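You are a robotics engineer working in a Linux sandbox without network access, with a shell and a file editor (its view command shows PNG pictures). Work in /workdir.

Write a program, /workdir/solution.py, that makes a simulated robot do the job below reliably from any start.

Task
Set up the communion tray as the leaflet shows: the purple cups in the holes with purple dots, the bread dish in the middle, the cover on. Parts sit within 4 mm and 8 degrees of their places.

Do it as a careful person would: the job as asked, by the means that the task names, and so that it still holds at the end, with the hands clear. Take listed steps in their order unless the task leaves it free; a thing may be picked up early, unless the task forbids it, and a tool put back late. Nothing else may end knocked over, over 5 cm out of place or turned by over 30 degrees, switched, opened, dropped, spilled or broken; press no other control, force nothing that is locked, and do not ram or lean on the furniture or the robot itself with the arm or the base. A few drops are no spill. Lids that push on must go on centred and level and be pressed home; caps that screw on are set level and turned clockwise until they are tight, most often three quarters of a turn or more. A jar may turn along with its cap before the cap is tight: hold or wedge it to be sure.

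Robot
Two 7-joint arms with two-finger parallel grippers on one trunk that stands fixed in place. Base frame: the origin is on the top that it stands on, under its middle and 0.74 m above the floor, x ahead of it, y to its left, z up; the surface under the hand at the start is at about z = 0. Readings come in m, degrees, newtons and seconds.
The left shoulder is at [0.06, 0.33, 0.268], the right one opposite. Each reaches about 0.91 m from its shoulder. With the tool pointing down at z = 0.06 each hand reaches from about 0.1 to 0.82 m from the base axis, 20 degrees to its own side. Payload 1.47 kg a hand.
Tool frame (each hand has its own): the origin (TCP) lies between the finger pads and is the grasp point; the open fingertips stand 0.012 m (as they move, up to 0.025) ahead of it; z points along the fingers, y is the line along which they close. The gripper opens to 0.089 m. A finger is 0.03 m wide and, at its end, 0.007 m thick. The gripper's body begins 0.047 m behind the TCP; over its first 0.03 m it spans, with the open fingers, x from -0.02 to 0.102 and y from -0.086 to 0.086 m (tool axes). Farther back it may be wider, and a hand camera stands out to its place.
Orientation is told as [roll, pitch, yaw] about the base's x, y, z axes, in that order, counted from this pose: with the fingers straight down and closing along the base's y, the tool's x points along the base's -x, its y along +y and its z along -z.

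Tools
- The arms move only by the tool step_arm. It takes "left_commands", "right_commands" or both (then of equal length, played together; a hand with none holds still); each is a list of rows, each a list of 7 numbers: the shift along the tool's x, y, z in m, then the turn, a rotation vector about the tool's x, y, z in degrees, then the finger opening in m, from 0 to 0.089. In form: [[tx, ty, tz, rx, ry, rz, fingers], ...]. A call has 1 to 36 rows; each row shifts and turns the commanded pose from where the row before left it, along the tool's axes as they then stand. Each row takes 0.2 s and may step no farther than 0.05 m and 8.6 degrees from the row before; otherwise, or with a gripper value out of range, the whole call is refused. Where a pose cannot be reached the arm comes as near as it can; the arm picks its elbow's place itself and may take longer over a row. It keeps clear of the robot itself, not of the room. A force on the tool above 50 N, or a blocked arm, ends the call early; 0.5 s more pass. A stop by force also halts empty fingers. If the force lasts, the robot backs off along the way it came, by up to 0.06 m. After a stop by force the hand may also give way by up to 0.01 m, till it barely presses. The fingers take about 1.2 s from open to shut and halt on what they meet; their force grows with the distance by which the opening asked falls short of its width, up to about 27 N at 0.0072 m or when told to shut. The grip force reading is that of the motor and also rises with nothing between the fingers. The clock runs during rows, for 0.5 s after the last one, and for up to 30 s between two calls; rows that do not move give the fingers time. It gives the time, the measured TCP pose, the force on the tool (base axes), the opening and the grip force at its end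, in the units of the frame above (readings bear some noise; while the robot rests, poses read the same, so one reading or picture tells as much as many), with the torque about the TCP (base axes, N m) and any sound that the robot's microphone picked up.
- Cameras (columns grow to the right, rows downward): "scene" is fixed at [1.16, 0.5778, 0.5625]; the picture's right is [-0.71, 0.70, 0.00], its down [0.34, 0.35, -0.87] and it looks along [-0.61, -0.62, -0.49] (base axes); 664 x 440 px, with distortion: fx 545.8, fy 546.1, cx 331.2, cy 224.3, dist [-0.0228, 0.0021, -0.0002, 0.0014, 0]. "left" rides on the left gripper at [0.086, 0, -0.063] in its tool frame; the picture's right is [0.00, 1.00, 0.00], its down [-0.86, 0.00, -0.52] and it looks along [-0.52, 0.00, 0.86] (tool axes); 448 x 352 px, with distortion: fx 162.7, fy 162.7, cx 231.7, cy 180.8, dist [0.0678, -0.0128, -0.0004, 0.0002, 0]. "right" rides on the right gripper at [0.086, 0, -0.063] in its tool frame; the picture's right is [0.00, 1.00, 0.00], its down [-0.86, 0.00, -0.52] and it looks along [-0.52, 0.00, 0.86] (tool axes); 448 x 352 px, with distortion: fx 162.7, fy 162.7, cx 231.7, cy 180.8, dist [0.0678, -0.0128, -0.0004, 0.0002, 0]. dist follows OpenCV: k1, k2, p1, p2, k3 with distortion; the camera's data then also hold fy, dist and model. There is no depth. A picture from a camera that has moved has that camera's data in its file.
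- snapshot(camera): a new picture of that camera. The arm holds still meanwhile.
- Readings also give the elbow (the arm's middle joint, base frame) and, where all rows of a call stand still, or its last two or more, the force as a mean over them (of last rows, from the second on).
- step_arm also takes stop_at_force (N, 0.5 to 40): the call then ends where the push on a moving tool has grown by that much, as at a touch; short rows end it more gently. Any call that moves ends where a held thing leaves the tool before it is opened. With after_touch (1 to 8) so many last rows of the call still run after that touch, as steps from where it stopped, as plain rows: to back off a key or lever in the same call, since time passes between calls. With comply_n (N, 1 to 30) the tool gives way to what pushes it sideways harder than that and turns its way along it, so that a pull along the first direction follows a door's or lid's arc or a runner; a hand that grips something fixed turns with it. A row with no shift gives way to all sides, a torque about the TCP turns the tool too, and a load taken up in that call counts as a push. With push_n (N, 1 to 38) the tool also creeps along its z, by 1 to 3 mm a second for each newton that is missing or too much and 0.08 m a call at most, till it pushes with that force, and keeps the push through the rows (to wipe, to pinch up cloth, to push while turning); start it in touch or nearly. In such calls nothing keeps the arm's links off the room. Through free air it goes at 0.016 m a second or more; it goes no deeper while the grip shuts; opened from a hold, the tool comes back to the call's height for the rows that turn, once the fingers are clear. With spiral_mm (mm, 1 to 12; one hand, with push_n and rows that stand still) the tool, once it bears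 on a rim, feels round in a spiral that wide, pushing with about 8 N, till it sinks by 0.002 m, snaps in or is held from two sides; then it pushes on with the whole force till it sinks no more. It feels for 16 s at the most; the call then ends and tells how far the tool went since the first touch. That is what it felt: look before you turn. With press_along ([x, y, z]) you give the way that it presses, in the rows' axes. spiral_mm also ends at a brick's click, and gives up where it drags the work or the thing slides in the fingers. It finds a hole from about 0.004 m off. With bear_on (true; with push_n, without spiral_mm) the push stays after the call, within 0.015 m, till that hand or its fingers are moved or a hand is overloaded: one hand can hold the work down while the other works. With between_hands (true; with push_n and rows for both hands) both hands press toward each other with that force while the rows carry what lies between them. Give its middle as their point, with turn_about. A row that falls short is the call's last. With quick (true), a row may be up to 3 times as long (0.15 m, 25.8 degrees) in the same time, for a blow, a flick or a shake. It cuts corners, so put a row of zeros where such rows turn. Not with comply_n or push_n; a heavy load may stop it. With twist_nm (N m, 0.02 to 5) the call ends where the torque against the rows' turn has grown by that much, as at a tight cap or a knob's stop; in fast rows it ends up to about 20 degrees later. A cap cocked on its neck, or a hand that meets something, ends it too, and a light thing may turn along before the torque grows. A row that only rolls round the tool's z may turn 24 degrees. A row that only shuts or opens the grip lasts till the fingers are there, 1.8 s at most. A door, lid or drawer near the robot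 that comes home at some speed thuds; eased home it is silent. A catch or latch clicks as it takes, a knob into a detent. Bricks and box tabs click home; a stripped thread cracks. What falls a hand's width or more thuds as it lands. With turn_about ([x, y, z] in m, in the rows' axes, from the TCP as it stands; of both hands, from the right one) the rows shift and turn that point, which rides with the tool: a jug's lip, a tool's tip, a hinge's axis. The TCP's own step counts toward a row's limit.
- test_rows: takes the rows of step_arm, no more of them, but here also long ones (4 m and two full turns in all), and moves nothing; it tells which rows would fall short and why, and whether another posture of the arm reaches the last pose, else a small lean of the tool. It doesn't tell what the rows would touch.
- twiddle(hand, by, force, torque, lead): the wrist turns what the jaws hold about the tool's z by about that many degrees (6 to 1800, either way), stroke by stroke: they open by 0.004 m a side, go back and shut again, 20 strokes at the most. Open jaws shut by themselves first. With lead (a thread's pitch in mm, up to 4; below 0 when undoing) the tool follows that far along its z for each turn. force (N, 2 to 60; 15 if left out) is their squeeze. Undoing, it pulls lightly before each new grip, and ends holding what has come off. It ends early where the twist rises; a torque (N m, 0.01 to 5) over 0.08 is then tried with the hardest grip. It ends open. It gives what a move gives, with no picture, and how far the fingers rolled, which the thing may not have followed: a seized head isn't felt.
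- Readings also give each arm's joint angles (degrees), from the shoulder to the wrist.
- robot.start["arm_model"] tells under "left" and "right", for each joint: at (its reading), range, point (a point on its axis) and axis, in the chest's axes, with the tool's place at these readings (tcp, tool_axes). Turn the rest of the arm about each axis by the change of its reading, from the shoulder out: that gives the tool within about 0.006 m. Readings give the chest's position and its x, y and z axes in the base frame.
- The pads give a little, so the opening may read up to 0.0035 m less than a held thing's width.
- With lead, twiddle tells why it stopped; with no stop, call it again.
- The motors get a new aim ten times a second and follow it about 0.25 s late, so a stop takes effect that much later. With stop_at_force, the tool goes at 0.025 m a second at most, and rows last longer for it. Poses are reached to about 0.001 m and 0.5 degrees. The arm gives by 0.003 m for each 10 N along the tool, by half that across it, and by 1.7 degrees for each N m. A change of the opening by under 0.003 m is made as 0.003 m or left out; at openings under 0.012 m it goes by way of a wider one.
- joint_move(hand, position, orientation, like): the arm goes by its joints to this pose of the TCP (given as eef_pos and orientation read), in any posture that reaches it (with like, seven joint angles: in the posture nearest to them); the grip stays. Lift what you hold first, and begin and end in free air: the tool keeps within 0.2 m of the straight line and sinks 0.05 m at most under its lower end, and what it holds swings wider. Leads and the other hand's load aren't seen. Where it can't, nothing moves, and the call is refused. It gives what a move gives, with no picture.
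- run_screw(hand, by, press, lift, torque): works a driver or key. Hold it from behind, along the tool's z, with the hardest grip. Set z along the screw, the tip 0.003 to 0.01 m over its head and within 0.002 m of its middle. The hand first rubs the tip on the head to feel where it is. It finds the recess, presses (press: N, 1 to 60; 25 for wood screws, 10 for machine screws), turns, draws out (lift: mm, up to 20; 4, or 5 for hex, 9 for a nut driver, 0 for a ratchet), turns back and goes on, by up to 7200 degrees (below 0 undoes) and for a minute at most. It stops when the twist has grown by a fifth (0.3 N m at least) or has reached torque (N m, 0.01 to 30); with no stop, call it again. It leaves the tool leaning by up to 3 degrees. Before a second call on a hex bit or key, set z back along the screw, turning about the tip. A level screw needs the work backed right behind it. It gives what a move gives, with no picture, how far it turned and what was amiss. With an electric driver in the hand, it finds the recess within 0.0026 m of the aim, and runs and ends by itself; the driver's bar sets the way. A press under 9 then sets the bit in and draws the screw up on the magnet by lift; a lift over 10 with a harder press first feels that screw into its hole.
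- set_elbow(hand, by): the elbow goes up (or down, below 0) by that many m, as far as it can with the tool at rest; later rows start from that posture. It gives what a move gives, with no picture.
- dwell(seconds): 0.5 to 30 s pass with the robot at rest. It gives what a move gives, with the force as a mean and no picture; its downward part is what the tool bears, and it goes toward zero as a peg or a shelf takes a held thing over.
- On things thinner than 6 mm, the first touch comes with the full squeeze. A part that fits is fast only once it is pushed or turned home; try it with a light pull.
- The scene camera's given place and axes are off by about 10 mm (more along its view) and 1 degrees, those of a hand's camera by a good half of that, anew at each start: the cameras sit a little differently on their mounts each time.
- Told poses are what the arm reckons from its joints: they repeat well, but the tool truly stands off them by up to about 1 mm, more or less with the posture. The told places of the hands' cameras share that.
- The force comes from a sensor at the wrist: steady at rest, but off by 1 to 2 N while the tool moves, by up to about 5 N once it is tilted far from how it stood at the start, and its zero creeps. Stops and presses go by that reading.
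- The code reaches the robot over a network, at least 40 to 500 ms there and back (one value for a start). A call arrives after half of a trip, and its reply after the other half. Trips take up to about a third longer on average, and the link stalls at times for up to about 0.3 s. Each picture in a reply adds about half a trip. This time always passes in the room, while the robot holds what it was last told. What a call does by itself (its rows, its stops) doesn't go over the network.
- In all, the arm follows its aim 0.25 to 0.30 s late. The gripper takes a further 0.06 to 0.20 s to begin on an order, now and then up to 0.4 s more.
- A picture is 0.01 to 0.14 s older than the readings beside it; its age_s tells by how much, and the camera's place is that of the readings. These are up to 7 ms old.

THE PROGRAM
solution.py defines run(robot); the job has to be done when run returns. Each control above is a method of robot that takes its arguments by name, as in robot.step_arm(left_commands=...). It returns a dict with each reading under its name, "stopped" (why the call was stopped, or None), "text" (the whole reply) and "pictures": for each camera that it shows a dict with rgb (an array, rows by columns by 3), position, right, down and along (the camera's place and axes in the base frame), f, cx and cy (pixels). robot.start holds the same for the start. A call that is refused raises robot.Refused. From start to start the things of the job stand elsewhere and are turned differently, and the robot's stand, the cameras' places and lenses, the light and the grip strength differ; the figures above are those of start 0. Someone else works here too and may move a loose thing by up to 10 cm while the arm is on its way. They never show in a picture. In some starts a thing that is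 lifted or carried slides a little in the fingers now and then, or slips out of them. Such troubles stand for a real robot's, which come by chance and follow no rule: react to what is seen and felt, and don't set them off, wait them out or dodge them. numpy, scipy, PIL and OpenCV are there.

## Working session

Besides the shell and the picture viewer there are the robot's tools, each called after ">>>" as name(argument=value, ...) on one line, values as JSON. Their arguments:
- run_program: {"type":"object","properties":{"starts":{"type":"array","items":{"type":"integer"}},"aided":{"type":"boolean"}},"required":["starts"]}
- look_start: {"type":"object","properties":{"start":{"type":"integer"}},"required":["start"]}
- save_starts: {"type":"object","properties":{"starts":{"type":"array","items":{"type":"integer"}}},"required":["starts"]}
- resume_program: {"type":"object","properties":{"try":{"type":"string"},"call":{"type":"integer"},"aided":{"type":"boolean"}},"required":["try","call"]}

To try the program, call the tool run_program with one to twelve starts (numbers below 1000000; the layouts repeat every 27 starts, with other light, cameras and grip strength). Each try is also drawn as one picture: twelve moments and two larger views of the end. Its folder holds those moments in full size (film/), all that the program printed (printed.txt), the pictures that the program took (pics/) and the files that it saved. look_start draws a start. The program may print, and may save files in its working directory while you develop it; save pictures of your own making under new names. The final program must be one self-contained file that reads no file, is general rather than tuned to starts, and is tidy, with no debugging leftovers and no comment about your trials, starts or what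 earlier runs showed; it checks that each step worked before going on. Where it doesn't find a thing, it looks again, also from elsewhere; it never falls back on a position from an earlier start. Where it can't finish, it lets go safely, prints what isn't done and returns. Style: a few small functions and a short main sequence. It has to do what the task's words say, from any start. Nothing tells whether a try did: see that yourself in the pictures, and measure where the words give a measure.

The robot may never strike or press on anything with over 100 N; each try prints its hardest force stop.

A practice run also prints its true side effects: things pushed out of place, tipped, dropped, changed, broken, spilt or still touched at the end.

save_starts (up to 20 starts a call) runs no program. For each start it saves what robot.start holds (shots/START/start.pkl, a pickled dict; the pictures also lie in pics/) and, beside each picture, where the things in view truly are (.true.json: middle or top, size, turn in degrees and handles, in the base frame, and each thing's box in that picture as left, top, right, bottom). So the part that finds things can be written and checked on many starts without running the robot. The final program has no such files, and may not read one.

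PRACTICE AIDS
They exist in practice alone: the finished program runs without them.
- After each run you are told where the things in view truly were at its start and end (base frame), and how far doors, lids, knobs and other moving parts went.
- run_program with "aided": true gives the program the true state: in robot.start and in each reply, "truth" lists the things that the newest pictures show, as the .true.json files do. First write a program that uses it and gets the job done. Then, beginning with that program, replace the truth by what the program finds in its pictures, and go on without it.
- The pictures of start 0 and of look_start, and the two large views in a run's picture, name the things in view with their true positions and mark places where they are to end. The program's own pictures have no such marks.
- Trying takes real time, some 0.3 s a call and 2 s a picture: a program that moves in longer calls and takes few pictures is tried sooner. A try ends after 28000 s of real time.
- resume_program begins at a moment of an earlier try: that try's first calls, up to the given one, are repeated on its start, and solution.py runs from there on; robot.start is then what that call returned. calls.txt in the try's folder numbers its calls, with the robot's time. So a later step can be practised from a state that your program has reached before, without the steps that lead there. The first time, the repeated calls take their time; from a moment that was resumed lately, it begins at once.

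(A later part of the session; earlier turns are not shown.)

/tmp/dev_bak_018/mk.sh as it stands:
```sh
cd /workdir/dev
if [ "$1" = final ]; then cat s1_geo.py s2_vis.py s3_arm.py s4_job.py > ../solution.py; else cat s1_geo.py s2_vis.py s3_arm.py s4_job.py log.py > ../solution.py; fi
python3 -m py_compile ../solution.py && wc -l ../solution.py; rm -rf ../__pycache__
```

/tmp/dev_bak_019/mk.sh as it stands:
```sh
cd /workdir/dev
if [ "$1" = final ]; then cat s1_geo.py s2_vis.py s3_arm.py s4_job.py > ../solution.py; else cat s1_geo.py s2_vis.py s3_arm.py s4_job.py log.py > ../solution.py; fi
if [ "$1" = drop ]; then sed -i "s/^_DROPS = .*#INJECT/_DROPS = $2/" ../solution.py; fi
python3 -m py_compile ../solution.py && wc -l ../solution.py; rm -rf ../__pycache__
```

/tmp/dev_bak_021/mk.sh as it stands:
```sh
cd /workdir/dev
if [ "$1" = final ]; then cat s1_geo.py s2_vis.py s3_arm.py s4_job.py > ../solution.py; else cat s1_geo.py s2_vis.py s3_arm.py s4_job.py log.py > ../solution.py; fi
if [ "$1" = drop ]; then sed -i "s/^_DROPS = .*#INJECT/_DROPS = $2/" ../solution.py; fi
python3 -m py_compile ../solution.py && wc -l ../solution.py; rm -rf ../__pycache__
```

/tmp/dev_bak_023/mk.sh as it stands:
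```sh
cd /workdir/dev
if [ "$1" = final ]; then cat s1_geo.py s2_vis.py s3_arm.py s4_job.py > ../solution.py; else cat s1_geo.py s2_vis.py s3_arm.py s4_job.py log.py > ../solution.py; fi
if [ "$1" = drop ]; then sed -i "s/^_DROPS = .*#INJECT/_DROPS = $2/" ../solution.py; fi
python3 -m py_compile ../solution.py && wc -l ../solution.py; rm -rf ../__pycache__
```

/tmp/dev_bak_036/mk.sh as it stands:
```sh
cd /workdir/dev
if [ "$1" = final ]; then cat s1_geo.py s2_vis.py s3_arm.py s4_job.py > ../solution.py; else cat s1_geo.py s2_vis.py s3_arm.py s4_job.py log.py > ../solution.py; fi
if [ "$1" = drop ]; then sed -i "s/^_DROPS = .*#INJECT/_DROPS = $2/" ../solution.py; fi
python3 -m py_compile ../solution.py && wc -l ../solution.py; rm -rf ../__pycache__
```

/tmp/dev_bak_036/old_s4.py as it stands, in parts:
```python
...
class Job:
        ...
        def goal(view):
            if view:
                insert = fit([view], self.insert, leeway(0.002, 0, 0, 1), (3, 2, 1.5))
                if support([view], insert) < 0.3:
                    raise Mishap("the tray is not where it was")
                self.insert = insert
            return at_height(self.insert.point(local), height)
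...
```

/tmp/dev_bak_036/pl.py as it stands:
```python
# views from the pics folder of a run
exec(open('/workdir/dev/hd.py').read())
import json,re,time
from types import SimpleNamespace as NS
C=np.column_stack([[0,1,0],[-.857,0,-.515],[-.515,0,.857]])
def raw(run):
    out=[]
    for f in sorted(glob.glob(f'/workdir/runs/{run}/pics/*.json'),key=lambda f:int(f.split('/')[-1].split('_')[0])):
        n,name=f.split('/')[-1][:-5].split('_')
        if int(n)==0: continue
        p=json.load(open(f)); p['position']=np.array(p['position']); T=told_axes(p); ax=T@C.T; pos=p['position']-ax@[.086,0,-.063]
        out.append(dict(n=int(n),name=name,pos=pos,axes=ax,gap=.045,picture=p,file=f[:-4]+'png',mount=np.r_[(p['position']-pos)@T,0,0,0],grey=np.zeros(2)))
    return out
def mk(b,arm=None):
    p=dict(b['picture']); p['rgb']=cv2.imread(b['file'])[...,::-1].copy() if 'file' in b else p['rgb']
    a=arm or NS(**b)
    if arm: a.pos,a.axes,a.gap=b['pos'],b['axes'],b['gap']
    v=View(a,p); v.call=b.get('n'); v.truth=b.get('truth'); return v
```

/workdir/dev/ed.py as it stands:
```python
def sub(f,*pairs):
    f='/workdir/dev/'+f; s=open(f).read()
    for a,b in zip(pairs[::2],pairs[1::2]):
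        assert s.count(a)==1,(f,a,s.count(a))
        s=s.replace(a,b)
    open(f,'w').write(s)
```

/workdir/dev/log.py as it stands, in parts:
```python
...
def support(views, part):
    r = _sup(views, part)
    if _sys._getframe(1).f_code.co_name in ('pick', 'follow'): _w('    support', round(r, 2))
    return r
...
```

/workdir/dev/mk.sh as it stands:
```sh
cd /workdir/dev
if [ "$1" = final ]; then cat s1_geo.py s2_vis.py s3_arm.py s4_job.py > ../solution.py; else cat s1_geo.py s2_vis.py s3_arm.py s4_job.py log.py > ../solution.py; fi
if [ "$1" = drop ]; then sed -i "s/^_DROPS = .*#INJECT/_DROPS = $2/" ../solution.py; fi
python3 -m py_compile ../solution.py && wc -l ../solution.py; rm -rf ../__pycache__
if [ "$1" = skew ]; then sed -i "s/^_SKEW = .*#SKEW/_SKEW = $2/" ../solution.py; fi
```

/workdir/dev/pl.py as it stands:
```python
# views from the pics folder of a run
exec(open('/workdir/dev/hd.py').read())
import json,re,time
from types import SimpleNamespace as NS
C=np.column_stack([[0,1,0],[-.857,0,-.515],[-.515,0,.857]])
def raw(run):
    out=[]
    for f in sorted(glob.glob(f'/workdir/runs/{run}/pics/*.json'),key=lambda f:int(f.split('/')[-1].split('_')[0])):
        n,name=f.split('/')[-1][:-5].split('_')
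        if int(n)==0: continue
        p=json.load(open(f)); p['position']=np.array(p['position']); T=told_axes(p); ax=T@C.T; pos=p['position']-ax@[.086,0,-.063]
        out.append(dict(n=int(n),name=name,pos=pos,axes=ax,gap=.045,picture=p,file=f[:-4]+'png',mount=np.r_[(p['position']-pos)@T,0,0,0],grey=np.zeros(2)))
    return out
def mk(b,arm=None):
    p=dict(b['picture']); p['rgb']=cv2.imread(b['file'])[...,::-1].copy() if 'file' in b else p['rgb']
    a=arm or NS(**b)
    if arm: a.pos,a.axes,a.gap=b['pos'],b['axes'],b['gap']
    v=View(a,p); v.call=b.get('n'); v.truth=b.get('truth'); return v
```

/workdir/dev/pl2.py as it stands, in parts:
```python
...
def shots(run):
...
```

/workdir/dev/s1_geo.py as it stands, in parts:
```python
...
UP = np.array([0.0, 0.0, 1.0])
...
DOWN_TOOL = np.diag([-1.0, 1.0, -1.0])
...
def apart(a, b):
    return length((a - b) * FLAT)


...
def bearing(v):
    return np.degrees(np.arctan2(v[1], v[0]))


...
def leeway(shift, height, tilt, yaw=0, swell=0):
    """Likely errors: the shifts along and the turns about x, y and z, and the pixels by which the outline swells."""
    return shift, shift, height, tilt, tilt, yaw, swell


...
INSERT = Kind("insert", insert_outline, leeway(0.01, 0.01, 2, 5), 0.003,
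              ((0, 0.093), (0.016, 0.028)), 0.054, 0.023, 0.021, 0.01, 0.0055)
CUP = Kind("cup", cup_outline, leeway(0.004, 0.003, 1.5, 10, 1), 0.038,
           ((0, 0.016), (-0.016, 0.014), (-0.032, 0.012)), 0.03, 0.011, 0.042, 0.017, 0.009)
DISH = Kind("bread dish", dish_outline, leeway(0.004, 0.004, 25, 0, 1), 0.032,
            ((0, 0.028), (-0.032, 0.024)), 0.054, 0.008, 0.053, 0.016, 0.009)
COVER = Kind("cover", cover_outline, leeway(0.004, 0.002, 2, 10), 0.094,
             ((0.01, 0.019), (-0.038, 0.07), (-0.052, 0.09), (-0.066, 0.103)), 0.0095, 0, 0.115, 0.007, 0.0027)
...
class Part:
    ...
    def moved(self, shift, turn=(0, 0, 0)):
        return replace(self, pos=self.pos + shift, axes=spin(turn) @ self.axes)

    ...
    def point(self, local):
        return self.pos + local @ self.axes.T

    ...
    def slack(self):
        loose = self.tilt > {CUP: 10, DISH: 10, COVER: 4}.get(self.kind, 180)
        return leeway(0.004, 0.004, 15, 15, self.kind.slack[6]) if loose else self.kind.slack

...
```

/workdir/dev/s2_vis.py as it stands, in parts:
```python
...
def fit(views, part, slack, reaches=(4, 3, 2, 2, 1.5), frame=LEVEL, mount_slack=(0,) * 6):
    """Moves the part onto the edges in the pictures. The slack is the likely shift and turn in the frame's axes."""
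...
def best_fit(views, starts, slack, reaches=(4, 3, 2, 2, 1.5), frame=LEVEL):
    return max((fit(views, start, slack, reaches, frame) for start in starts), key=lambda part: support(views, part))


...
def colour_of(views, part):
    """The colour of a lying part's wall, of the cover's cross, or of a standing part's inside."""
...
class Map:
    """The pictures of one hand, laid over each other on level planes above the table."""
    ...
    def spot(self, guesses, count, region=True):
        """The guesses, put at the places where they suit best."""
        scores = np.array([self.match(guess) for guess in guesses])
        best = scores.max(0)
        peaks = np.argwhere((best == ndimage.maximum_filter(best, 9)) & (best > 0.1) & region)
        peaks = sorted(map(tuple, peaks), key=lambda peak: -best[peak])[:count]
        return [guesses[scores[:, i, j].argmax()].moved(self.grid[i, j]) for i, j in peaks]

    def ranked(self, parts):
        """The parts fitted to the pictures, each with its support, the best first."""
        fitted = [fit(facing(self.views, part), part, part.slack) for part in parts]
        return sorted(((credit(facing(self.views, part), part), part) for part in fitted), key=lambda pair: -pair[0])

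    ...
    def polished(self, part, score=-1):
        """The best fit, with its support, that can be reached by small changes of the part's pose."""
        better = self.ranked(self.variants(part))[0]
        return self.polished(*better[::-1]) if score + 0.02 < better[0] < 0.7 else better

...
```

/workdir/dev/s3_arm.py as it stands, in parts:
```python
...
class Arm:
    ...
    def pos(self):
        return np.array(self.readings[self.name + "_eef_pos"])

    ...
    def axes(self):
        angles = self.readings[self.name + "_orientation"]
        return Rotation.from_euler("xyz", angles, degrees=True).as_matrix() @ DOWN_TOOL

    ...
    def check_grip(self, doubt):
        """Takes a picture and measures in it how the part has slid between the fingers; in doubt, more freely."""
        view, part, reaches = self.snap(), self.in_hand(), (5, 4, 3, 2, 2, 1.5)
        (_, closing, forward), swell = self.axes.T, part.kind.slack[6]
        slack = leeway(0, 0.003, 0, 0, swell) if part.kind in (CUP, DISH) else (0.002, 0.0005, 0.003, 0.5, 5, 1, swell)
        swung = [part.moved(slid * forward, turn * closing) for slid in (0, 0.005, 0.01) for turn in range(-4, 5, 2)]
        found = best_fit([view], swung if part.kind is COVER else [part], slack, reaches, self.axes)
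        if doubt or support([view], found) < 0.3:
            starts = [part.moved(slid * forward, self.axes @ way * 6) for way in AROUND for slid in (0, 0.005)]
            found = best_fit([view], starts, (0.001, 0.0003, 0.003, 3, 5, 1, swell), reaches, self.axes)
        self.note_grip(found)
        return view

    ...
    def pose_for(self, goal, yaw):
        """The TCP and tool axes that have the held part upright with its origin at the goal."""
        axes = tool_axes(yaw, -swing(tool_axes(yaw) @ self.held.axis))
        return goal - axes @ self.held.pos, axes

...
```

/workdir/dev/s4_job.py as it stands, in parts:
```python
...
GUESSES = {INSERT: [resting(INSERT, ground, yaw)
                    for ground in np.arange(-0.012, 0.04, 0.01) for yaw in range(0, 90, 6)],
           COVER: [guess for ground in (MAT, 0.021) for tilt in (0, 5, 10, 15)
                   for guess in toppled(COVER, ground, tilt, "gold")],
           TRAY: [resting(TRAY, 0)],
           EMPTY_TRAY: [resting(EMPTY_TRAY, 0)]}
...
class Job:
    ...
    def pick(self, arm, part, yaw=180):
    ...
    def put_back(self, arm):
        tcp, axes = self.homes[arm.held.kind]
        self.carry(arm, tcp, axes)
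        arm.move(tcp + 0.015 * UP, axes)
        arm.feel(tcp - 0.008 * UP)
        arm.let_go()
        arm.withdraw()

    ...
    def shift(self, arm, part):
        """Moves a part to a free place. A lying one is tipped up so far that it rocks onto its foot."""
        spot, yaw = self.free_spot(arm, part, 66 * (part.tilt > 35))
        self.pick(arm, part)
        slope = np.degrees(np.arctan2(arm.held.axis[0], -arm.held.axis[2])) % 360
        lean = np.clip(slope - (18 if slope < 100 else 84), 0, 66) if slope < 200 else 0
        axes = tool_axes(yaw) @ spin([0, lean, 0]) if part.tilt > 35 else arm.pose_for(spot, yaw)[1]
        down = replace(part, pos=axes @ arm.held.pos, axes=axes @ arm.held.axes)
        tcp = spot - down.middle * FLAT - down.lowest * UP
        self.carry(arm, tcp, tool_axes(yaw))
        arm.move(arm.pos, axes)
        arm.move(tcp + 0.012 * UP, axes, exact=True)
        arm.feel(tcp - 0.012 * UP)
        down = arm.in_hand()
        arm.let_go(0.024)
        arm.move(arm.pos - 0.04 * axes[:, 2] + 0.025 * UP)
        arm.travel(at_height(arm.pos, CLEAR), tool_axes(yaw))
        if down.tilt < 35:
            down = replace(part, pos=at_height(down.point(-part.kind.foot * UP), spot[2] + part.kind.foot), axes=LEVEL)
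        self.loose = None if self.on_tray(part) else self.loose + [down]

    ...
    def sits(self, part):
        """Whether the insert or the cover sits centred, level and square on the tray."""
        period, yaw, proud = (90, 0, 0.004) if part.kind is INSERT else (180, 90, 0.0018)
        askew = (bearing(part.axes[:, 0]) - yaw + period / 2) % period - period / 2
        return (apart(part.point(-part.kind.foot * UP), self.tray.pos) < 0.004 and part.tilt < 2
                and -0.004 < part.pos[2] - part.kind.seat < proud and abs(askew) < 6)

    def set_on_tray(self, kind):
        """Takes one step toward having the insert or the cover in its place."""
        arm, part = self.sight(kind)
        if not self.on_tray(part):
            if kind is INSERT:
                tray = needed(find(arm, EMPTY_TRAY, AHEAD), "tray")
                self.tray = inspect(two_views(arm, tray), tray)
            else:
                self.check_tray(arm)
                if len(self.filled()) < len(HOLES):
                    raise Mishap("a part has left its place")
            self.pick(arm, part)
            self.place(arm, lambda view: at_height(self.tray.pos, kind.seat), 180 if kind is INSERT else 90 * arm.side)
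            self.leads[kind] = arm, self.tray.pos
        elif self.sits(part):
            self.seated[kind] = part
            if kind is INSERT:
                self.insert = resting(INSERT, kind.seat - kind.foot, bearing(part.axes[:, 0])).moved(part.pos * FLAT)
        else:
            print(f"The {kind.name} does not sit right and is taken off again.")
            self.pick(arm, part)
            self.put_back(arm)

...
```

```bash
cd /workdir/dev; python3 - <<'E'
from ed import sub
s=open('s3_arm.py').read()
a=s.index('        (_, closing, forward), swell'); b=s.index('        if doubt or support')
sub('s3_arm.py',s[a:b],'''        (_, closing, forward), swell = self.axes.T, part.kind.slack[6]
        if part.kind in (CUP, DISH):
            found = fit([view], part, leeway(0, 0.003, 0, 0, swell), reaches, self.axes)
        else:
            pivot = closing if part.kind is COVER else forward
            starts = [part.moved(slid * forward, turn * pivot) for slid in (0, 0.005, 0.01) for turn in range(-4, 5, 2)]
            found = best_fit([view], starts, (0.002, 0.0005, 0.003, 0.5, 5, 1, swell), reaches, self.axes)
''','''with its origin at the goal."""
''','''with its origin at the goal, the insert square."""
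        if self.held.kind is INSERT:
            yaw -= (bearing(DOWN_TOOL @ self.held.axes[:, 0]) + 45) % 90 - 45
''')
s=open('s4_job.py').read()
a=s.index('        period, yaw, proud'); b=s.index('    def set_on_tray')
sub('s4_job.py',s[a:b],'''        period, yaw, skew, proud = (90, 0, 3, 0.004) if part.kind is INSERT else (180, 90, 6, 0.0018)
        turned = (bearing(part.axes[:, 0]) - yaw + period / 2) % period - period / 2
        return (apart(part.point(-part.kind.foot * UP), self.tray.pos) < 0.004 and part.tilt < 2
                and -0.004 < part.pos[2] - part.kind.seat < proud and abs(turned) < skew)

''')
E
awk 'length>120' s1_geo.py s2_vis.py s3_arm.py s4_job.py; sed -n '/def check_grip/,/def let_go/p' s3_arm.py
```

```text
    def check_grip(self, doubt):
        """Takes a picture and measures in it how the part has slid between the fingers; in doubt, more freely."""
        view, part, reaches = self.snap(), self.in_hand(), (5, 4, 3, 2, 2, 1.5)
        (_, closing, forward), swell = self.axes.T, part.kind.slack[6]
        if part.kind in (CUP, DISH):
            found = fit([view], part, leeway(0, 0.003, 0, 0, swell), reaches, self.axes)
        else:
            pivot = closing if part.kind is COVER else forward
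            starts = [part.moved(slid * forward, turn * pivot) for slid in (0, 0.005, 0.01) for turn in range(-4, 5, 2)]
            found = best_fit([view], starts, (0.002, 0.0005, 0.003, 0.5, 5, 1, swell), reaches, self.axes)
        if doubt or support([view], found) < 0.3:
            starts = [part.moved(slid * forward, self.axes @ way * 6) for way in AROUND for slid in (0, 0.005)]
            found = best_fit([view], starts, (0.001, 0.0003, 0.003, 3, 5, 1, swell), reaches, self.axes)
        self.note_grip(found)
        return view

    def in_hand(self):
        return replace(self.held, pos=self.pos + self.axes @ self.held.pos, axes=self.axes @ self.held.axes)

    def pose_for(self, goal, yaw):
        """The TCP and tool axes that have the held part upright with its origin at the goal, the insert square."""
        if self.held.kind is INSERT:
            yaw -= (bearing(DOWN_TOOL @ self.held.axes[:, 0]) + 45) % 90 - 45
        axes = tool_axes(yaw, -swing(tool_axes(yaw) @ self.held.axis))
        return goal - axes @ self.held.pos, axes

    def let_go(self, margin=0.012):
```

```bash
cd /workdir; sh dev/mk.sh
```

```text
1337 ../solution.py
```

>>> run_program(starts=[2002,2014], aided=true)

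```text
start 2002: the program ran to its end; ended at 803 s after 549 calls; force stops 0; side effects: none; picture: runs/067_start2002/film.png
truly, at the start (base frame, m): communion tray middle [0.513, -0.028, 0.014], turned 81.0 degrees; cup insert middle [0.425, -0.294, 0.015], turned -5.0 degrees; communion cup middle [0.673, -0.432, 0.025], turned -153.0 degrees; communion cup middle [0.68, -0.233, 0.025], turned 123.0 degrees; communion cup middle [0.662, -0.309, 0.025], turned -141.0 degrees; communion cup middle [0.6, -0.366, 0.025], turned 158.0 degrees; communion cup middle [0.681, -0.367, 0.025], turned 14.0 degrees; communion cup middle [0.601, -0.265, 0.025], turned 90.0 degrees; communion cup middle [0.675, 0.235, 0.025], turned 35.0 degrees; communion cup middle [0.659, 0.154, 0.025], turned 165.0 degrees; communion cup middle [0.629, 0.337, 0.025], turned 175.0 degrees; communion cup middle [0.592, 0.145, 0.025], turned 87.0 degrees; communion cup middle [0.596, 0.212, 0.025], turned 87.0 degrees; communion cup middle [0.6, 0.278, 0.025], turned 87.0 degrees; bread dish middle [0.597, -0.445, 0.02], turned 110.0 degrees; tray cover middle [0.46, 0.253, 0.058], turned 87.0 degrees
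truly, at the end (base frame, m): communion tray middle [0.514, -0.028, 0.014], turned 81.0 degrees; tray cover middle [0.515, -0.028, 0.073], turned -90.0 degrees; drain board middle [0.525, -0.298, 0.003], turned 90.0 degrees; drain board middle [0.523, 0.249, 0.003], turned 87.0 degrees
Not as planned: the cup is not where it was.
Not as planned: the cover is not between the fingers.
The cover does not sit right and is taken off again.
The tray is set up.

start 2014: the program ran to its end; ended at 800 s after 532 calls; force stops 0; side effects: none; picture: runs/067_start2014/film.png
truly, at the start (base frame, m): communion tray middle [0.544, -0.017, 0.014], turned 89.0 degrees; cup insert middle [0.455, -0.299, 0.015], turned 86.0 degrees; communion cup middle [0.48, -0.45, 0.019], turned 99.0 degrees; communion cup middle [0.679, -0.222, 0.025], turned -30.0 degrees; communion cup middle [0.714, -0.367, 0.013], turned -107.0 degrees; communion cup middle [0.591, -0.342, 0.025], turned 86.0 degrees; communion cup middle [0.6, -0.209, 0.025], turned 86.0 degrees; communion cup middle [0.595, -0.276, 0.025], turned 86.0 degrees; communion cup middle [0.676, 0.213, 0.025], turned -52.0 degrees; communion cup middle [0.596, 0.358, 0.025], turned -116.0 degrees; communion cup middle [0.672, 0.358, 0.025], turned -116.0 degrees; communion cup middle [0.652, 0.293, 0.025], turned -13.0 degrees; communion cup middle [0.589, 0.208, 0.025], turned 86.0 degrees; communion cup middle [0.593, 0.274, 0.025], turned 86.0 degrees; bread dish middle [0.657, -0.423, 0.022], turned -71.0 degrees; tray cover middle [0.452, 0.25, 0.058], turned 86.0 degrees
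truly, at the end (base frame, m): communion tray middle [0.544, -0.017, 0.014], turned 89.0 degrees; tray cover middle [0.544, -0.018, 0.073], turned -90.0 degrees; drain board middle [0.517, -0.304, 0.003], turned 86.0 degrees; drain board middle [0.515, 0.246, 0.003], turned 86.0 degrees
Not as planned: the cup is not where it was.
The tray is set up.
```

```bash
cd /workdir; python3 dev/fin.py 067; for s in 2002 2014; do grep -A3 "check_grip.*< insert.*-> < insert" runs/067_start$s/log.txt | head -4 | sed 's/\[\[v.* -> / -> /' | cut -c1-200; done;  awk '/MISHAP the cover/{f=1} f' runs/067_start2002/log.txt | sed 's/\[\[v.* -> / -> /' | grep -v "^           <" | cut -c1-200 | head -50
```

```text
67_start2002 12 cups off 2.4 tilt 0 z 0.023 | dish [('1.0', 0, 0.037)] | insert -1.0 1.4 | cover -90.0 0 1.0
67_start2014 12 cups off 2.2 tilt 0 z 0.023 | dish [('1.0', 0, 0.037)] | insert 90.0 1.0 | cover -90.0 0 1.0
  69.3 #62   check_grip.best_fit  -> < insert [ 0.5137 -0.0274  0.0482] t1 b91 d[-0.3  0.5  0.2] t1 y0.0>
  73.7 #65   feel True [0.  0.5 8.7] z 0.0447
  75.2 #66   grip 0.066 0.0656 0.0 [-0.1, 0.2, 0.0]
  77.8 #70   find.polished [] -> [0.859 < insert [ 0.514  -0.0248  0.02  ] t0 b-0 d[-0.   1.3  1. ] t0 y0.0>]
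  67.7 #60   check_grip.best_fit  -> < insert [ 0.5443 -0.0164  0.0476] t0 b91 d[0.2 0.6 0.6] t0 y91.0>
  72.2 #63   feel True [-0.2 -0.2  8.4] z 0.0448
  73.7 #64   grip 0.0661 0.0656 0.1 [0.3, 0.1, 0.0]
  76.3 #68   find.polished [] -> [0.828 < insert [ 0.5438 -0.0156  0.0192] t0 b0 d[-0.3  0.4  0.2] t0 y90.0>]
 691.0 #634 MISHAP the cover is not between the fingers
 691.0 #634   MOVE left [ 0.514 -0.027  0.216] [-25.8 136.3  -7. ] [6.1, 3.8, 21.8, 115.9, -2.1, 60.8, 25.6]
 691.0 #634 recover []
 694.7 #640   find.polished [] -> [0.539 <gold cover [0.4865 0.1173 0.0691] t10 b16 d[-2.1 -1.1 -1. ] t10 y15.0>]
 694.7 #640   find.polished [] -> [0.530 <gold cover [0.4911 0.1225 0.0736] t11 b13 d[2.4 4.1 3.5] t10 y15.0>]
 694.7 #640   find.polished [] -> [0.542 <gold cover [0.4865 0.1172 0.069 ] t10 b16 d[-2.1 -1.1 -1.1] t10 y15.0>]
 705.0 #646   inspect.polished [] -> [0.584 <gold cover [0.4877 0.1189 0.0703] t10 b16 d[-0.8  0.6  0.2] t10 y15.0>]
 705.0 #646   set_on_tray.sits False foot 141.3 z 1.6 tilt 9.9
 705.0 #646 pick [ left <gold cover [0.4877 0.1189 0.0703] t10 b16 d[-0.8  0.6  0.2] t10 y15.0>]
 709.2 #652   inspect.polished [] -> [0.585 <gold cover [0.4878 0.119  0.07  ] t10 b17 d[-0.7  0.6 -0.1] t10 y15.0>]
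 709.2 #652   pick.best_grasp [left] -> [0.012 [0.4829 0.1254 0.1163] M]
 713.3 #656   pick.fit  -> <gold cover [0.4879 0.1187 0.0702] t10 b16 d[-0.6  0.4  0.1] t10 y15.0>
 713.3 #656     support 0.64
 713.3 #656     support 0.62
 717.2 #658   feel False [-0.5  0.3  0.2] z 0.1167
 719.5 #659   grip 0.0025 0.0097 22.7 [-0.4, 0.0, 0.3]
 719.5 #659 put_back [ left]
 726.3 #663   feel True [-0.2 -0.1  8.9] z 0.0996
 727.9 #664   grip 0.0217 0.0213 0.0 [-0.4, 0.0, -0.1]
 733.6 #671   find.polished [] -> [0.537 <gold cover [ 0.5125 -0.044   0.0493] t8 b108 FALSE>]
 733.6 #671   find.polished [] -> [0.463 <gold cover [ 0.5112 -0.0351  0.0587] t13 b132 FALSE>]
 733.6 #671   find.polished [] -> [0.568 <gold cover [0.4586 0.2543 0.0532] t1 b87 d[-1.4  2.4  0.2] t0 y87.0>]
 741.6 #677   inspect.polished [] -> [0.703 <gold cover [0.4591 0.2521 0.0523] t0 b88 d[-0.9  0.1 -0.7] t0 y87.0>]
 745.0 #680   find.polished [] -> [0.808 < tray [ 0.5144 -0.0271  0.0144] t0 b0 d[0.4 0.9 0.4] t0 y81.0>]
 745.0 #680   find.polished [] -> [0.225 < tray [0.4975 0.0408 0.0141] t0 b0 FALSE>]
 745.0 #680   find.polished [] -> [0.221 < tray [ 0.5526 -0.0541  0.0141] t0 b0 FALSE>]
 755.8 #688   joint_move [36.7, 20.2, 1.2, 102.3, -0.7, 57.3, -12.2]
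 755.8 #690   holes 13 ['0.80p', '0.75w', '0.78w', '0.84p', '0.74w', '0.69w', '0.79p', '0.66w', '0.70w', '0.81p', '0.75w', '0.73w', '0.93g'] < insert [ 0.5145 -0.0269  0.0195] t0 b-0 d[-0.5  0.1  0.5]
 755.8 #690 pick [ left <gold cover [0.4591 0.2521 0.0523] t0 b88 d[-0.9  0.1 -0.7] t0 y87.0>]
 760.9 #696   inspect.polished [] -> [0.608 <gold cover [0.4587 0.2511 0.0519] t1 b87 d[-1.2 -0.9 -1.1] t0 y87.0>]
 760.9 #696   pick.best_grasp [left] -> [0.012 [0.459  0.2503 0.0989] M]
 765.7 #700   pick.fit  -> <gold cover [0.4588 0.2502 0.0519] t2 b87 d[-1.1 -1.9 -1.1] t0 y87.0>
 765.7 #700     support 0.7
 765.7 #700     support 0.67
 769.8 #702   feel False [-0.5  0.9 -0.5] z 0.0983
 772.0 #703   grip 0.0025 0.0097 23.6 [-0.5, 0.3, 0.5]
 772.0 #703 place [ left  90]
 779.6 #708   check_grip.best_fit  -> <gold cover [ 0.5142 -0.0273  0.0941] t1 b-90 d[-0.8  0.5  0.1] t2 y-90.0>
 783.7 #711   feel True [0.8 0.5 8.1] z 0.1133
 785.2 #712   grip 0.0217 0.0213 0.0 [-0.5, 0.0, 0.1]
 791.3 #719   find.polished [] -> [0.728 <gold cover [ 0.5138 -0.0278  0.0668] t0 b90 d[-1.2  0.2 -1.2] t0 y-90.0>]
 791.3 #719   find.polished [] -> [0.724 <gold cover [ 0.5138 -0.0279  0.0667] t0 b90 d[-1.2  0.1 -1.3] t0 y-90.0>]
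 791.3 #719   find.polished [] -> [0.705 <gold cover [ 0.5144 -0.0273  0.0676] t0 b90 d[-0.6  0.7 -0.4] t0 y-90.0>]
 799.3 #725   inspect.polished [] -> [0.721 <gold cover [ 0.5141 -0.0283  0.067 ] t1 b91 d[-0.9 -0.3 -1. ] t0 y-90.0>]
 799.3 #725   set_on_tray.sits True foot 0.9 z -1.0 tilt 0.6
 803.2 #726 cpu 86.32022008 MB 355
```

```bash
cd /workdir/dev; cat > u58.py <<'E'
exec(open('/workdir/dev/pl2.py').read()); cv2.setNumThreads(1)
import re
k=int(sys.argv[1]); n=0
for f in sorted(glob.glob('/workdir/runs/0[356]*/log.txt')):
    run=f.split('/')[-2]; txt=open(f).read().split('\n')
    ns=[int(re.search(r'#(\d+)',l).group(1)) for l in txt if 'holes 13' in l and 'tray' in l]
    if not ns: continue
    n+=1
    if n%2!=k: continue
    try: B=shots(run)
    except Exception as e: continue
    bs=[B[i] for i in sorted(B) if i<ns[-1]][-4:]; V=[mk(b) for b in bs]
    t=np.array([o for b in bs for o in b['truth'] or [] if o['name'].endswith('tray')][-1]['centre'])
    line=run.ljust(14)
    for pair in ((0,2),(2,3)):
        W=[V[i] for i in pair]; ch=Map(W)
        for s,p in sorted([ch.polished(g) for _,g in ch.ranked(ch.spot(GUESSES[COVER],3))],key=lambda x:-x[0]):
            if apart(p.pos,t)<.12 and s>.42: line+=f" | {s:.2f}({support(W,p):.2f}) r{apart(p.pos,t)*1000:.0f} z{p.pos[2]*1000:.0f} t{p.tilt:.0f} {str(colour_of(W,p))[0]}{'!!' if (apart(p.pos,t)>.05 or p.pos[2]>.107) and colour_of(W,p)=='gold' and s>.5 else ''}"
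    print(line,flush=True)
E
(python3 u58.py 0 > /tmp/a0.txt &  python3 u58.py 1 > /tmp/a1.txt; wait); sort /tmp/a0.txt /tmp/a1.txt
```

```text
036_start1     | 0.52(0.70) r16 z91 t8 g | 0.48(0.65) r13 z95 t7 g
036_start21    | 0.47(0.65) r7 z99 t3 g | 0.47(0.60) r6 z100 t2 g
036_start26    | 0.50(0.63) r18 z91 t9 g | 0.49(0.63) r8 z95 t5 g
036_start8     | 0.49(0.70) r14 z91 t8 g
038_start1025  | 0.53(0.69) r5 z97 t2 g | 0.44(0.63) r12 z100 t5 g
059_start1     | 0.50(0.71) r15 z94 t8 g | 0.43(0.65) r11 z95 t6 g
059_start13    | 0.56(0.75) r15 z95 t8 g | 0.43(0.44) r38 z113 t21 p | 0.46(0.65) r25 z92 t13 g | 0.44(0.45) r48 z112 t26 w
059_start21    | 0.47(0.67) r17 z92 t10 g | 0.49(0.65) r13 z96 t7 g
059_start26    | 0.45(0.56) r30 z90 t17 w | 0.43(0.46) r30 z123 t18 w | 0.47(0.63) r11 z96 t7 g
059_start8     | 0.54(0.74) r4 z94 t2 g | 0.48(0.44) r38 z113 t21 p | 0.48(0.66) r10 z93 t5 g
065_start18    | 0.46(0.65) r11 z96 t6 g | 0.48(0.64) r7 z99 t3 g
065_start2002  | 0.50(0.67) r10 z94 t5 g | 0.47(0.63) r7 z100 t3 g
065_start2008  | 0.52(0.71) r14 z94 t7 g | 0.47(0.62) r15 z97 t8 g
065_start2014  | 0.51(0.68) r7 z95 t3 g | 0.47(0.59) r9 z94 t6 g | 0.46(0.53) r31 z98 t16 N
065_start2016  | 0.51(0.71) r13 z93 t7 g | 0.47(0.66) r7 z96 t4 g
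065_start2017  | 0.45(0.66) r19 z94 t11 g | 0.49(0.66) r11 z95 t6 g
067_start2002  | 0.46(0.64) r12 z91 t7 g | 0.42(0.46) r32 z118 t17 w | 0.46(0.60) r4 z98 t2 g
067_start2014  | 0.48(0.67) r9 z92 t5 g | 0.42(0.57) r21 z94 t11 g
```

```bash
cd /workdir/dev; python3 - <<'E'
from ed import sub
sub('s4_job.py','''            self.pick(arm, part)
            self.put_back(arm)
''','''            self.pick(arm, part)
            self.put_back(arm)
            self.leads[kind] = arm, arm.pos
''')
E
cd ..; sh dev/mk.sh final; rm -rf /tmp/dev_bak_068; mkdir /tmp/dev_bak_068; cp dev/s[1-4]_*.py dev/log.py /tmp/dev_bak_068; cp solution.py /tmp/final_v4.py; python3 -m pyflakes solution.py 2>&1 | head
```

```text
1206 ../solution.py
python3.13: No module named pyflakes
```

>>> run_program(starts=[3042,3040,3043,3044,3046,3047,3049])

```text
start 3042: the program ran to its end; ended at 752 s after 533 calls; force stops 0; side effects: none; picture: runs/068_start3042/film.png
truly, at the start (base frame, m): communion tray middle [0.486, -0.019, 0.014], turned 94.0 degrees; cup insert middle [0.479, -0.321, 0.015], turned -180.0 degrees; communion cup middle [0.665, -0.265, 0.025], turned 90.0 degrees; communion cup middle [0.615, -0.199, 0.025], turned -119.0 degrees; communion cup middle [0.73, -0.181, 0.012], turned 91.0 degrees; communion cup middle [0.601, -0.331, 0.025], turned 90.0 degrees; communion cup middle [0.61, -0.421, 0.025], turned -1.0 degrees; communion cup middle [0.601, -0.265, 0.025], turned 90.0 degrees; communion cup middle [0.495, 0.162, 0.025], turned -11.0 degrees; communion cup middle [0.65, 0.169, 0.025], turned 6.0 degrees; communion cup middle [0.68, 0.237, 0.025], turned 92.0 degrees; communion cup middle [0.7, 0.356, 0.025], turned -119.0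 degrees; communion cup middle [0.601, 0.25, 0.025], turned 128.0 degrees; communion cup middle [0.601, 0.335, 0.025], turned 142.0 degrees; bread dish middle [0.701, -0.416, 0.02], turned 44.0 degrees; tray cover middle [0.45, 0.309, 0.058], turned -89.0 degrees
truly, at the end (base frame, m): communion tray middle [0.486, -0.019, 0.014], turned 94.0 degrees; tray cover middle [0.486, -0.019, 0.073], turned -90.0 degrees; drain board middle [0.525, -0.298, 0.003], turned 90.0 degrees; drain board middle [0.539, 0.265, 0.003], turned 92.0 degrees
Not as planned: the cup is not where it was.
The tray is set up.

start 3040: the program ran to its end; ended at 955 s after 586 calls; force stops 0; side effects: none; picture: runs/068_start3040/film.png
truly, at the start (base frame, m): communion tray middle [0.544, -0.017, 0.014], turned 89.0 degrees; cup insert middle [0.455, -0.299, 0.015], turned 86.0 degrees; communion cup middle [0.48, -0.45, 0.019], turned 99.0 degrees; communion cup middle [0.679, -0.222, 0.025], turned -30.0 degrees; communion cup middle [0.714, -0.367, 0.013], turned -107.0 degrees; communion cup middle [0.591, -0.342, 0.025], turned 86.0 degrees; communion cup middle [0.6, -0.209, 0.025], turned 86.0 degrees; communion cup middle [0.595, -0.276, 0.025], turned 86.0 degrees; communion cup middle [0.676, 0.213, 0.025], turned -52.0 degrees; communion cup middle [0.596, 0.358, 0.025], turned -116.0 degrees; communion cup middle [0.672, 0.358, 0.025], turned -116.0 degrees; communion cup middle [0.652, 0.293, 0.025], turned -13.0 degrees; communion cup middle [0.589, 0.208, 0.025], turned 86.0 degrees; communion cup middle [0.593, 0.274, 0.025], turned 86.0 degrees; bread dish middle [0.657, -0.423, 0.022], turned -71.0 degrees; tray cover middle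 [0.452, 0.25, 0.058], turned 86.0 degrees
truly, at the end (base frame, m): communion tray middle [0.544, -0.016, 0.014], turned 89.0 degrees; tray cover middle [0.544, -0.014, 0.073], turned -91.0 degrees; drain board middle [0.517, -0.304, 0.003], turned 86.0 degrees; drain board middle [0.515, 0.246, 0.003], turned 86.0 degrees
Not as planned: the cup is not where it was.
Not as planned: the cup is not where it was.
The tray is set up.

start 3043: the program ran to its end; ended at 983 s after 607 calls; force stops 0; side effects: none; picture: runs/068_start3043/film.png
truly, at the start (base frame, m): communion tray middle [0.546, -0.032, 0.014], turned 79.0 degrees; cup insert middle [0.421, -0.387, 0.015], turned -96.0 degrees; communion cup middle [0.507, -0.233, 0.025], turned -180.0 degrees; communion cup middle [0.665, -0.198, 0.025], turned 90.0 degrees; communion cup middle [0.599, -0.46, 0.013], turned 32.0 degrees; communion cup middle [0.569, -0.339, 0.025], turned 9.0 degrees; communion cup middle [0.601, -0.198, 0.025], turned 90.0 degrees; communion cup middle [0.601, -0.265, 0.025], turned 90.0 degrees; communion cup middle [0.665, 0.271, 0.025], turned 90.0 degrees; communion cup middle [0.592, 0.149, 0.025], turned -124.0 degrees; communion cup middle [0.665, 0.205, 0.025], turned 90.0 degrees; communion cup middle [0.671, 0.351, 0.025], turned 122.0 degrees; communion cup middle [0.611, 0.227, 0.025], turned 165.0 degrees; communion cup middle [0.604, 0.312, 0.025], turned 153.0 degrees; bread dish middle [0.635, -0.447, 0.02], turned -167.0 degrees; tray cover middle [0.44, 0.233, 0.058], turned -175.0 degrees
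truly, at the end (base frame, m): communion tray middle [0.546, -0.032, 0.014], turned 79.0 degrees; tray cover middle [0.547, -0.033, 0.073], turned 90.0 degrees; drain board middle [0.525, -0.298, 0.003], turned 90.0 degrees; drain board middle [0.525, 0.238, 0.003], turned 90.0 degrees
Not as planned: the cup is not where it was.
Not as planned: the bread dish is not between the fingers.
The tray is set up.

start 3044: the program ran to its end; ended at 582 s after 439 calls; force stops 0; side effects: none; picture: runs/068_start3044/film.png
truly, at the start (base frame, m): communion tray middle [0.491, -0.028, 0.014], turned 96.0 degrees; cup insert middle [0.458, -0.316, 0.015], turned 87.0 degrees; communion cup middle [0.647, -0.467, 0.019], turned 56.0 degrees; communion cup middle [0.665, -0.198, 0.025], turned 90.0 degrees; communion cup middle [0.524, -0.452, 0.019], turned 127.0 degrees; communion cup middle [0.597, -0.396, 0.025], turned 37.0 degrees; communion cup middle [0.601, -0.198, 0.025], turned 90.0 degrees; communion cup middle [0.591, -0.271, 0.025], turned -145.0 degrees; communion cup middle [0.621, 0.338, 0.025], turned 82.0 degrees; communion cup middle [0.645, 0.148, 0.025], turned 88.0 degrees; communion cup middle [0.67, 0.309, 0.025], turned 107.0 degrees; communion cup middle [0.582, 0.15, 0.025], turned 88.0 degrees; communion cup middle [0.584, 0.217, 0.025], turned 88.0 degrees; communion cup middle [0.586, 0.283, 0.025], turned 88.0 degrees; bread dish middle [0.668, -0.32, 0.022], turned 149.0 degrees; tray cover middle [0.446, 0.255, 0.058], turned 88.0 degrees
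truly, at the end (base frame, m): communion tray middle [0.491, -0.028, 0.014], turned 96.0 degrees; tray cover middle [0.492, -0.027, 0.073], turned -90.0 degrees; drain board middle [0.525, -0.298, 0.003], turned 90.0 degrees; drain board middle [0.509, 0.253, 0.003], turned 88.0 degrees; brown carton left bottom flap middle [0.45, -0.51, -0.187], turned to 0.0 degrees (shut 90.0, open 0.0)
truly, parts that move: brown carton left bottom flap turns from 90 (shut) to 0 (open) degrees: 0 at the start, 0 to 0 on the way, 0 at the end
The tray is set up.

start 3046: the program ran to its end; ended at 647 s after 479 calls; force stops 0; side effects: none; picture: runs/068_start3046/film.png
truly, at the start (base frame, m): communion tray middle [0.531, -0.017, 0.014], turned 91.0 degrees; cup insert middle [0.462, -0.319, 0.015], turned 92.0 degrees; communion cup middle [0.685, -0.287, 0.025], turned -99.0 degrees; communion cup middle [0.683, -0.219, 0.025], turned 70.0 degrees; communion cup middle [0.57, -0.475, 0.013], turned 48.0 degrees; communion cup middle [0.601, -0.347, 0.025], turned 92.0 degrees; communion cup middle [0.597, -0.214, 0.025], turned 92.0 degrees; communion cup middle [0.599, -0.281, 0.025], turned 92.0 degrees; communion cup middle [0.651, 0.299, 0.025], turned 95.0 degrees; communion cup middle [0.684, 0.161, 0.025], turned 102.0 degrees; communion cup middle [0.657, 0.233, 0.025], turned 95.0 degrees; communion cup middle [0.649, 0.351, 0.025], turned 46.0 degrees; communion cup middle [0.593, 0.227, 0.025], turned 95.0 degrees; communion cup middle [0.587, 0.293, 0.025], turned 95.0 degrees; bread dish middle [0.631, -0.459, 0.02], turned -167.0 degrees; tray cover middle [0.452, 0.247, 0.058], turned 95.0 degrees
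truly, at the end (base frame, m): communion tray middle [0.531, -0.017, 0.014], turned 91.0 degrees; tray cover middle [0.533, -0.018, 0.073], turned 90.0 degrees; drain board middle [0.527, -0.322, 0.003], turned 93.0 degrees; drain board middle [0.515, 0.253, 0.003], turned 95.0 degrees
The tray is set up.

start 3047: the program ran to its end; ended at 569 s after 441 calls; force stops 0; side effects: none; picture: runs/068_start3047/film.png
truly, at the start (base frame, m): communion tray middle [0.456, -0.024, 0.014], turned 86.0 degrees; cup insert middle [0.423, -0.359, 0.015], turned 86.0 degrees; communion cup middle [0.66, -0.259, 0.025], turned 89.0 degrees; communion cup middle [0.496, -0.224, 0.025], turned -75.0 degrees; communion cup middle [0.659, -0.325, 0.025], turned 89.0 degrees; communion cup middle [0.595, -0.324, 0.025], turned 89.0 degrees; communion cup middle [0.597, -0.191, 0.025], turned 89.0 degrees; communion cup middle [0.596, -0.258, 0.025], turned 89.0 degrees; communion cup middle [0.661, 0.225, 0.025], turned -140.0 degrees; communion cup middle [0.658, 0.158, 0.025], turned 58.0 degrees; communion cup middle [0.659, 0.361, 0.025], turned 138.0 degrees; communion cup middle [0.588, 0.144, 0.025], turned 84.0 degrees; communion cup middle [0.596, 0.211, 0.025], turned 84.0 degrees; communion cup middle [0.61, 0.302, 0.025], turned -4.0 degrees; bread dish middle [0.621, -0.423, 0.022], turned -124.0 degrees; tray cover middle [0.461, 0.259, 0.058], turned 84.0 degrees
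truly, at the end (base frame, m): communion tray middle [0.456, -0.024, 0.014], turned 86.0 degrees; tray cover middle [0.457, -0.025, 0.073], turned -90.0 degrees; drain board middle [0.52, -0.289, 0.003], turned 89.0 degrees; drain board middle [0.524, 0.252, 0.003], turned 84.0 degrees
The tray is set up.

start 3049: the program ran to its end; ended at 828 s after 585 calls; force stops 0; side effects: none; picture: runs/068_start3049/film.png
truly, at the start (base frame, m): communion tray middle [0.513, -0.019, 0.014], turned 84.0 degrees; cup insert middle [0.422, -0.355, 0.015], turned -87.0 degrees; communion cup middle [0.716, -0.402, 0.013], turned -78.0 degrees; communion cup middle [0.658, -0.199, 0.025], turned 89.0 degrees; communion cup middle [0.708, -0.361, 0.013], turned -114.0 degrees; communion cup middle [0.591, -0.331, 0.025], turned 89.0 degrees; communion cup middle [0.594, -0.198, 0.025], turned 89.0 degrees; communion cup middle [0.585, -0.248, 0.025], turned 77.0 degrees; communion cup middle [0.576, 0.151, 0.025], turned 112.0 degrees; communion cup middle [0.644, 0.165, 0.025], turned 179.0 degrees; communion cup middle [0.659, 0.22, 0.025], turned 172.0 degrees; communion cup middle [0.599, 0.368, 0.025], turned -27.0 degrees; communion cup middle [0.577, 0.207, 0.025], turned 90.0 degrees; communion cup middle [0.577, 0.273, 0.025], turned 90.0 degrees; bread dish middle [0.593, -0.446, 0.02], turned 42.0 degrees; tray cover middle [0.438, 0.241, 0.058], turned 90.0 degrees
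truly, at the end (base frame, m): communion tray middle [0.513, -0.019, 0.014], turned 84.0 degrees; tray cover middle [0.513, -0.017, 0.073], turned 90.0 degrees; drain board middle [0.516, -0.296, 0.003], turned 89.0 degrees; drain board middle [0.501, 0.241, 0.003], turned 90.0 degrees
Not as planned: the cup is not where it was.
The tray is set up.
```

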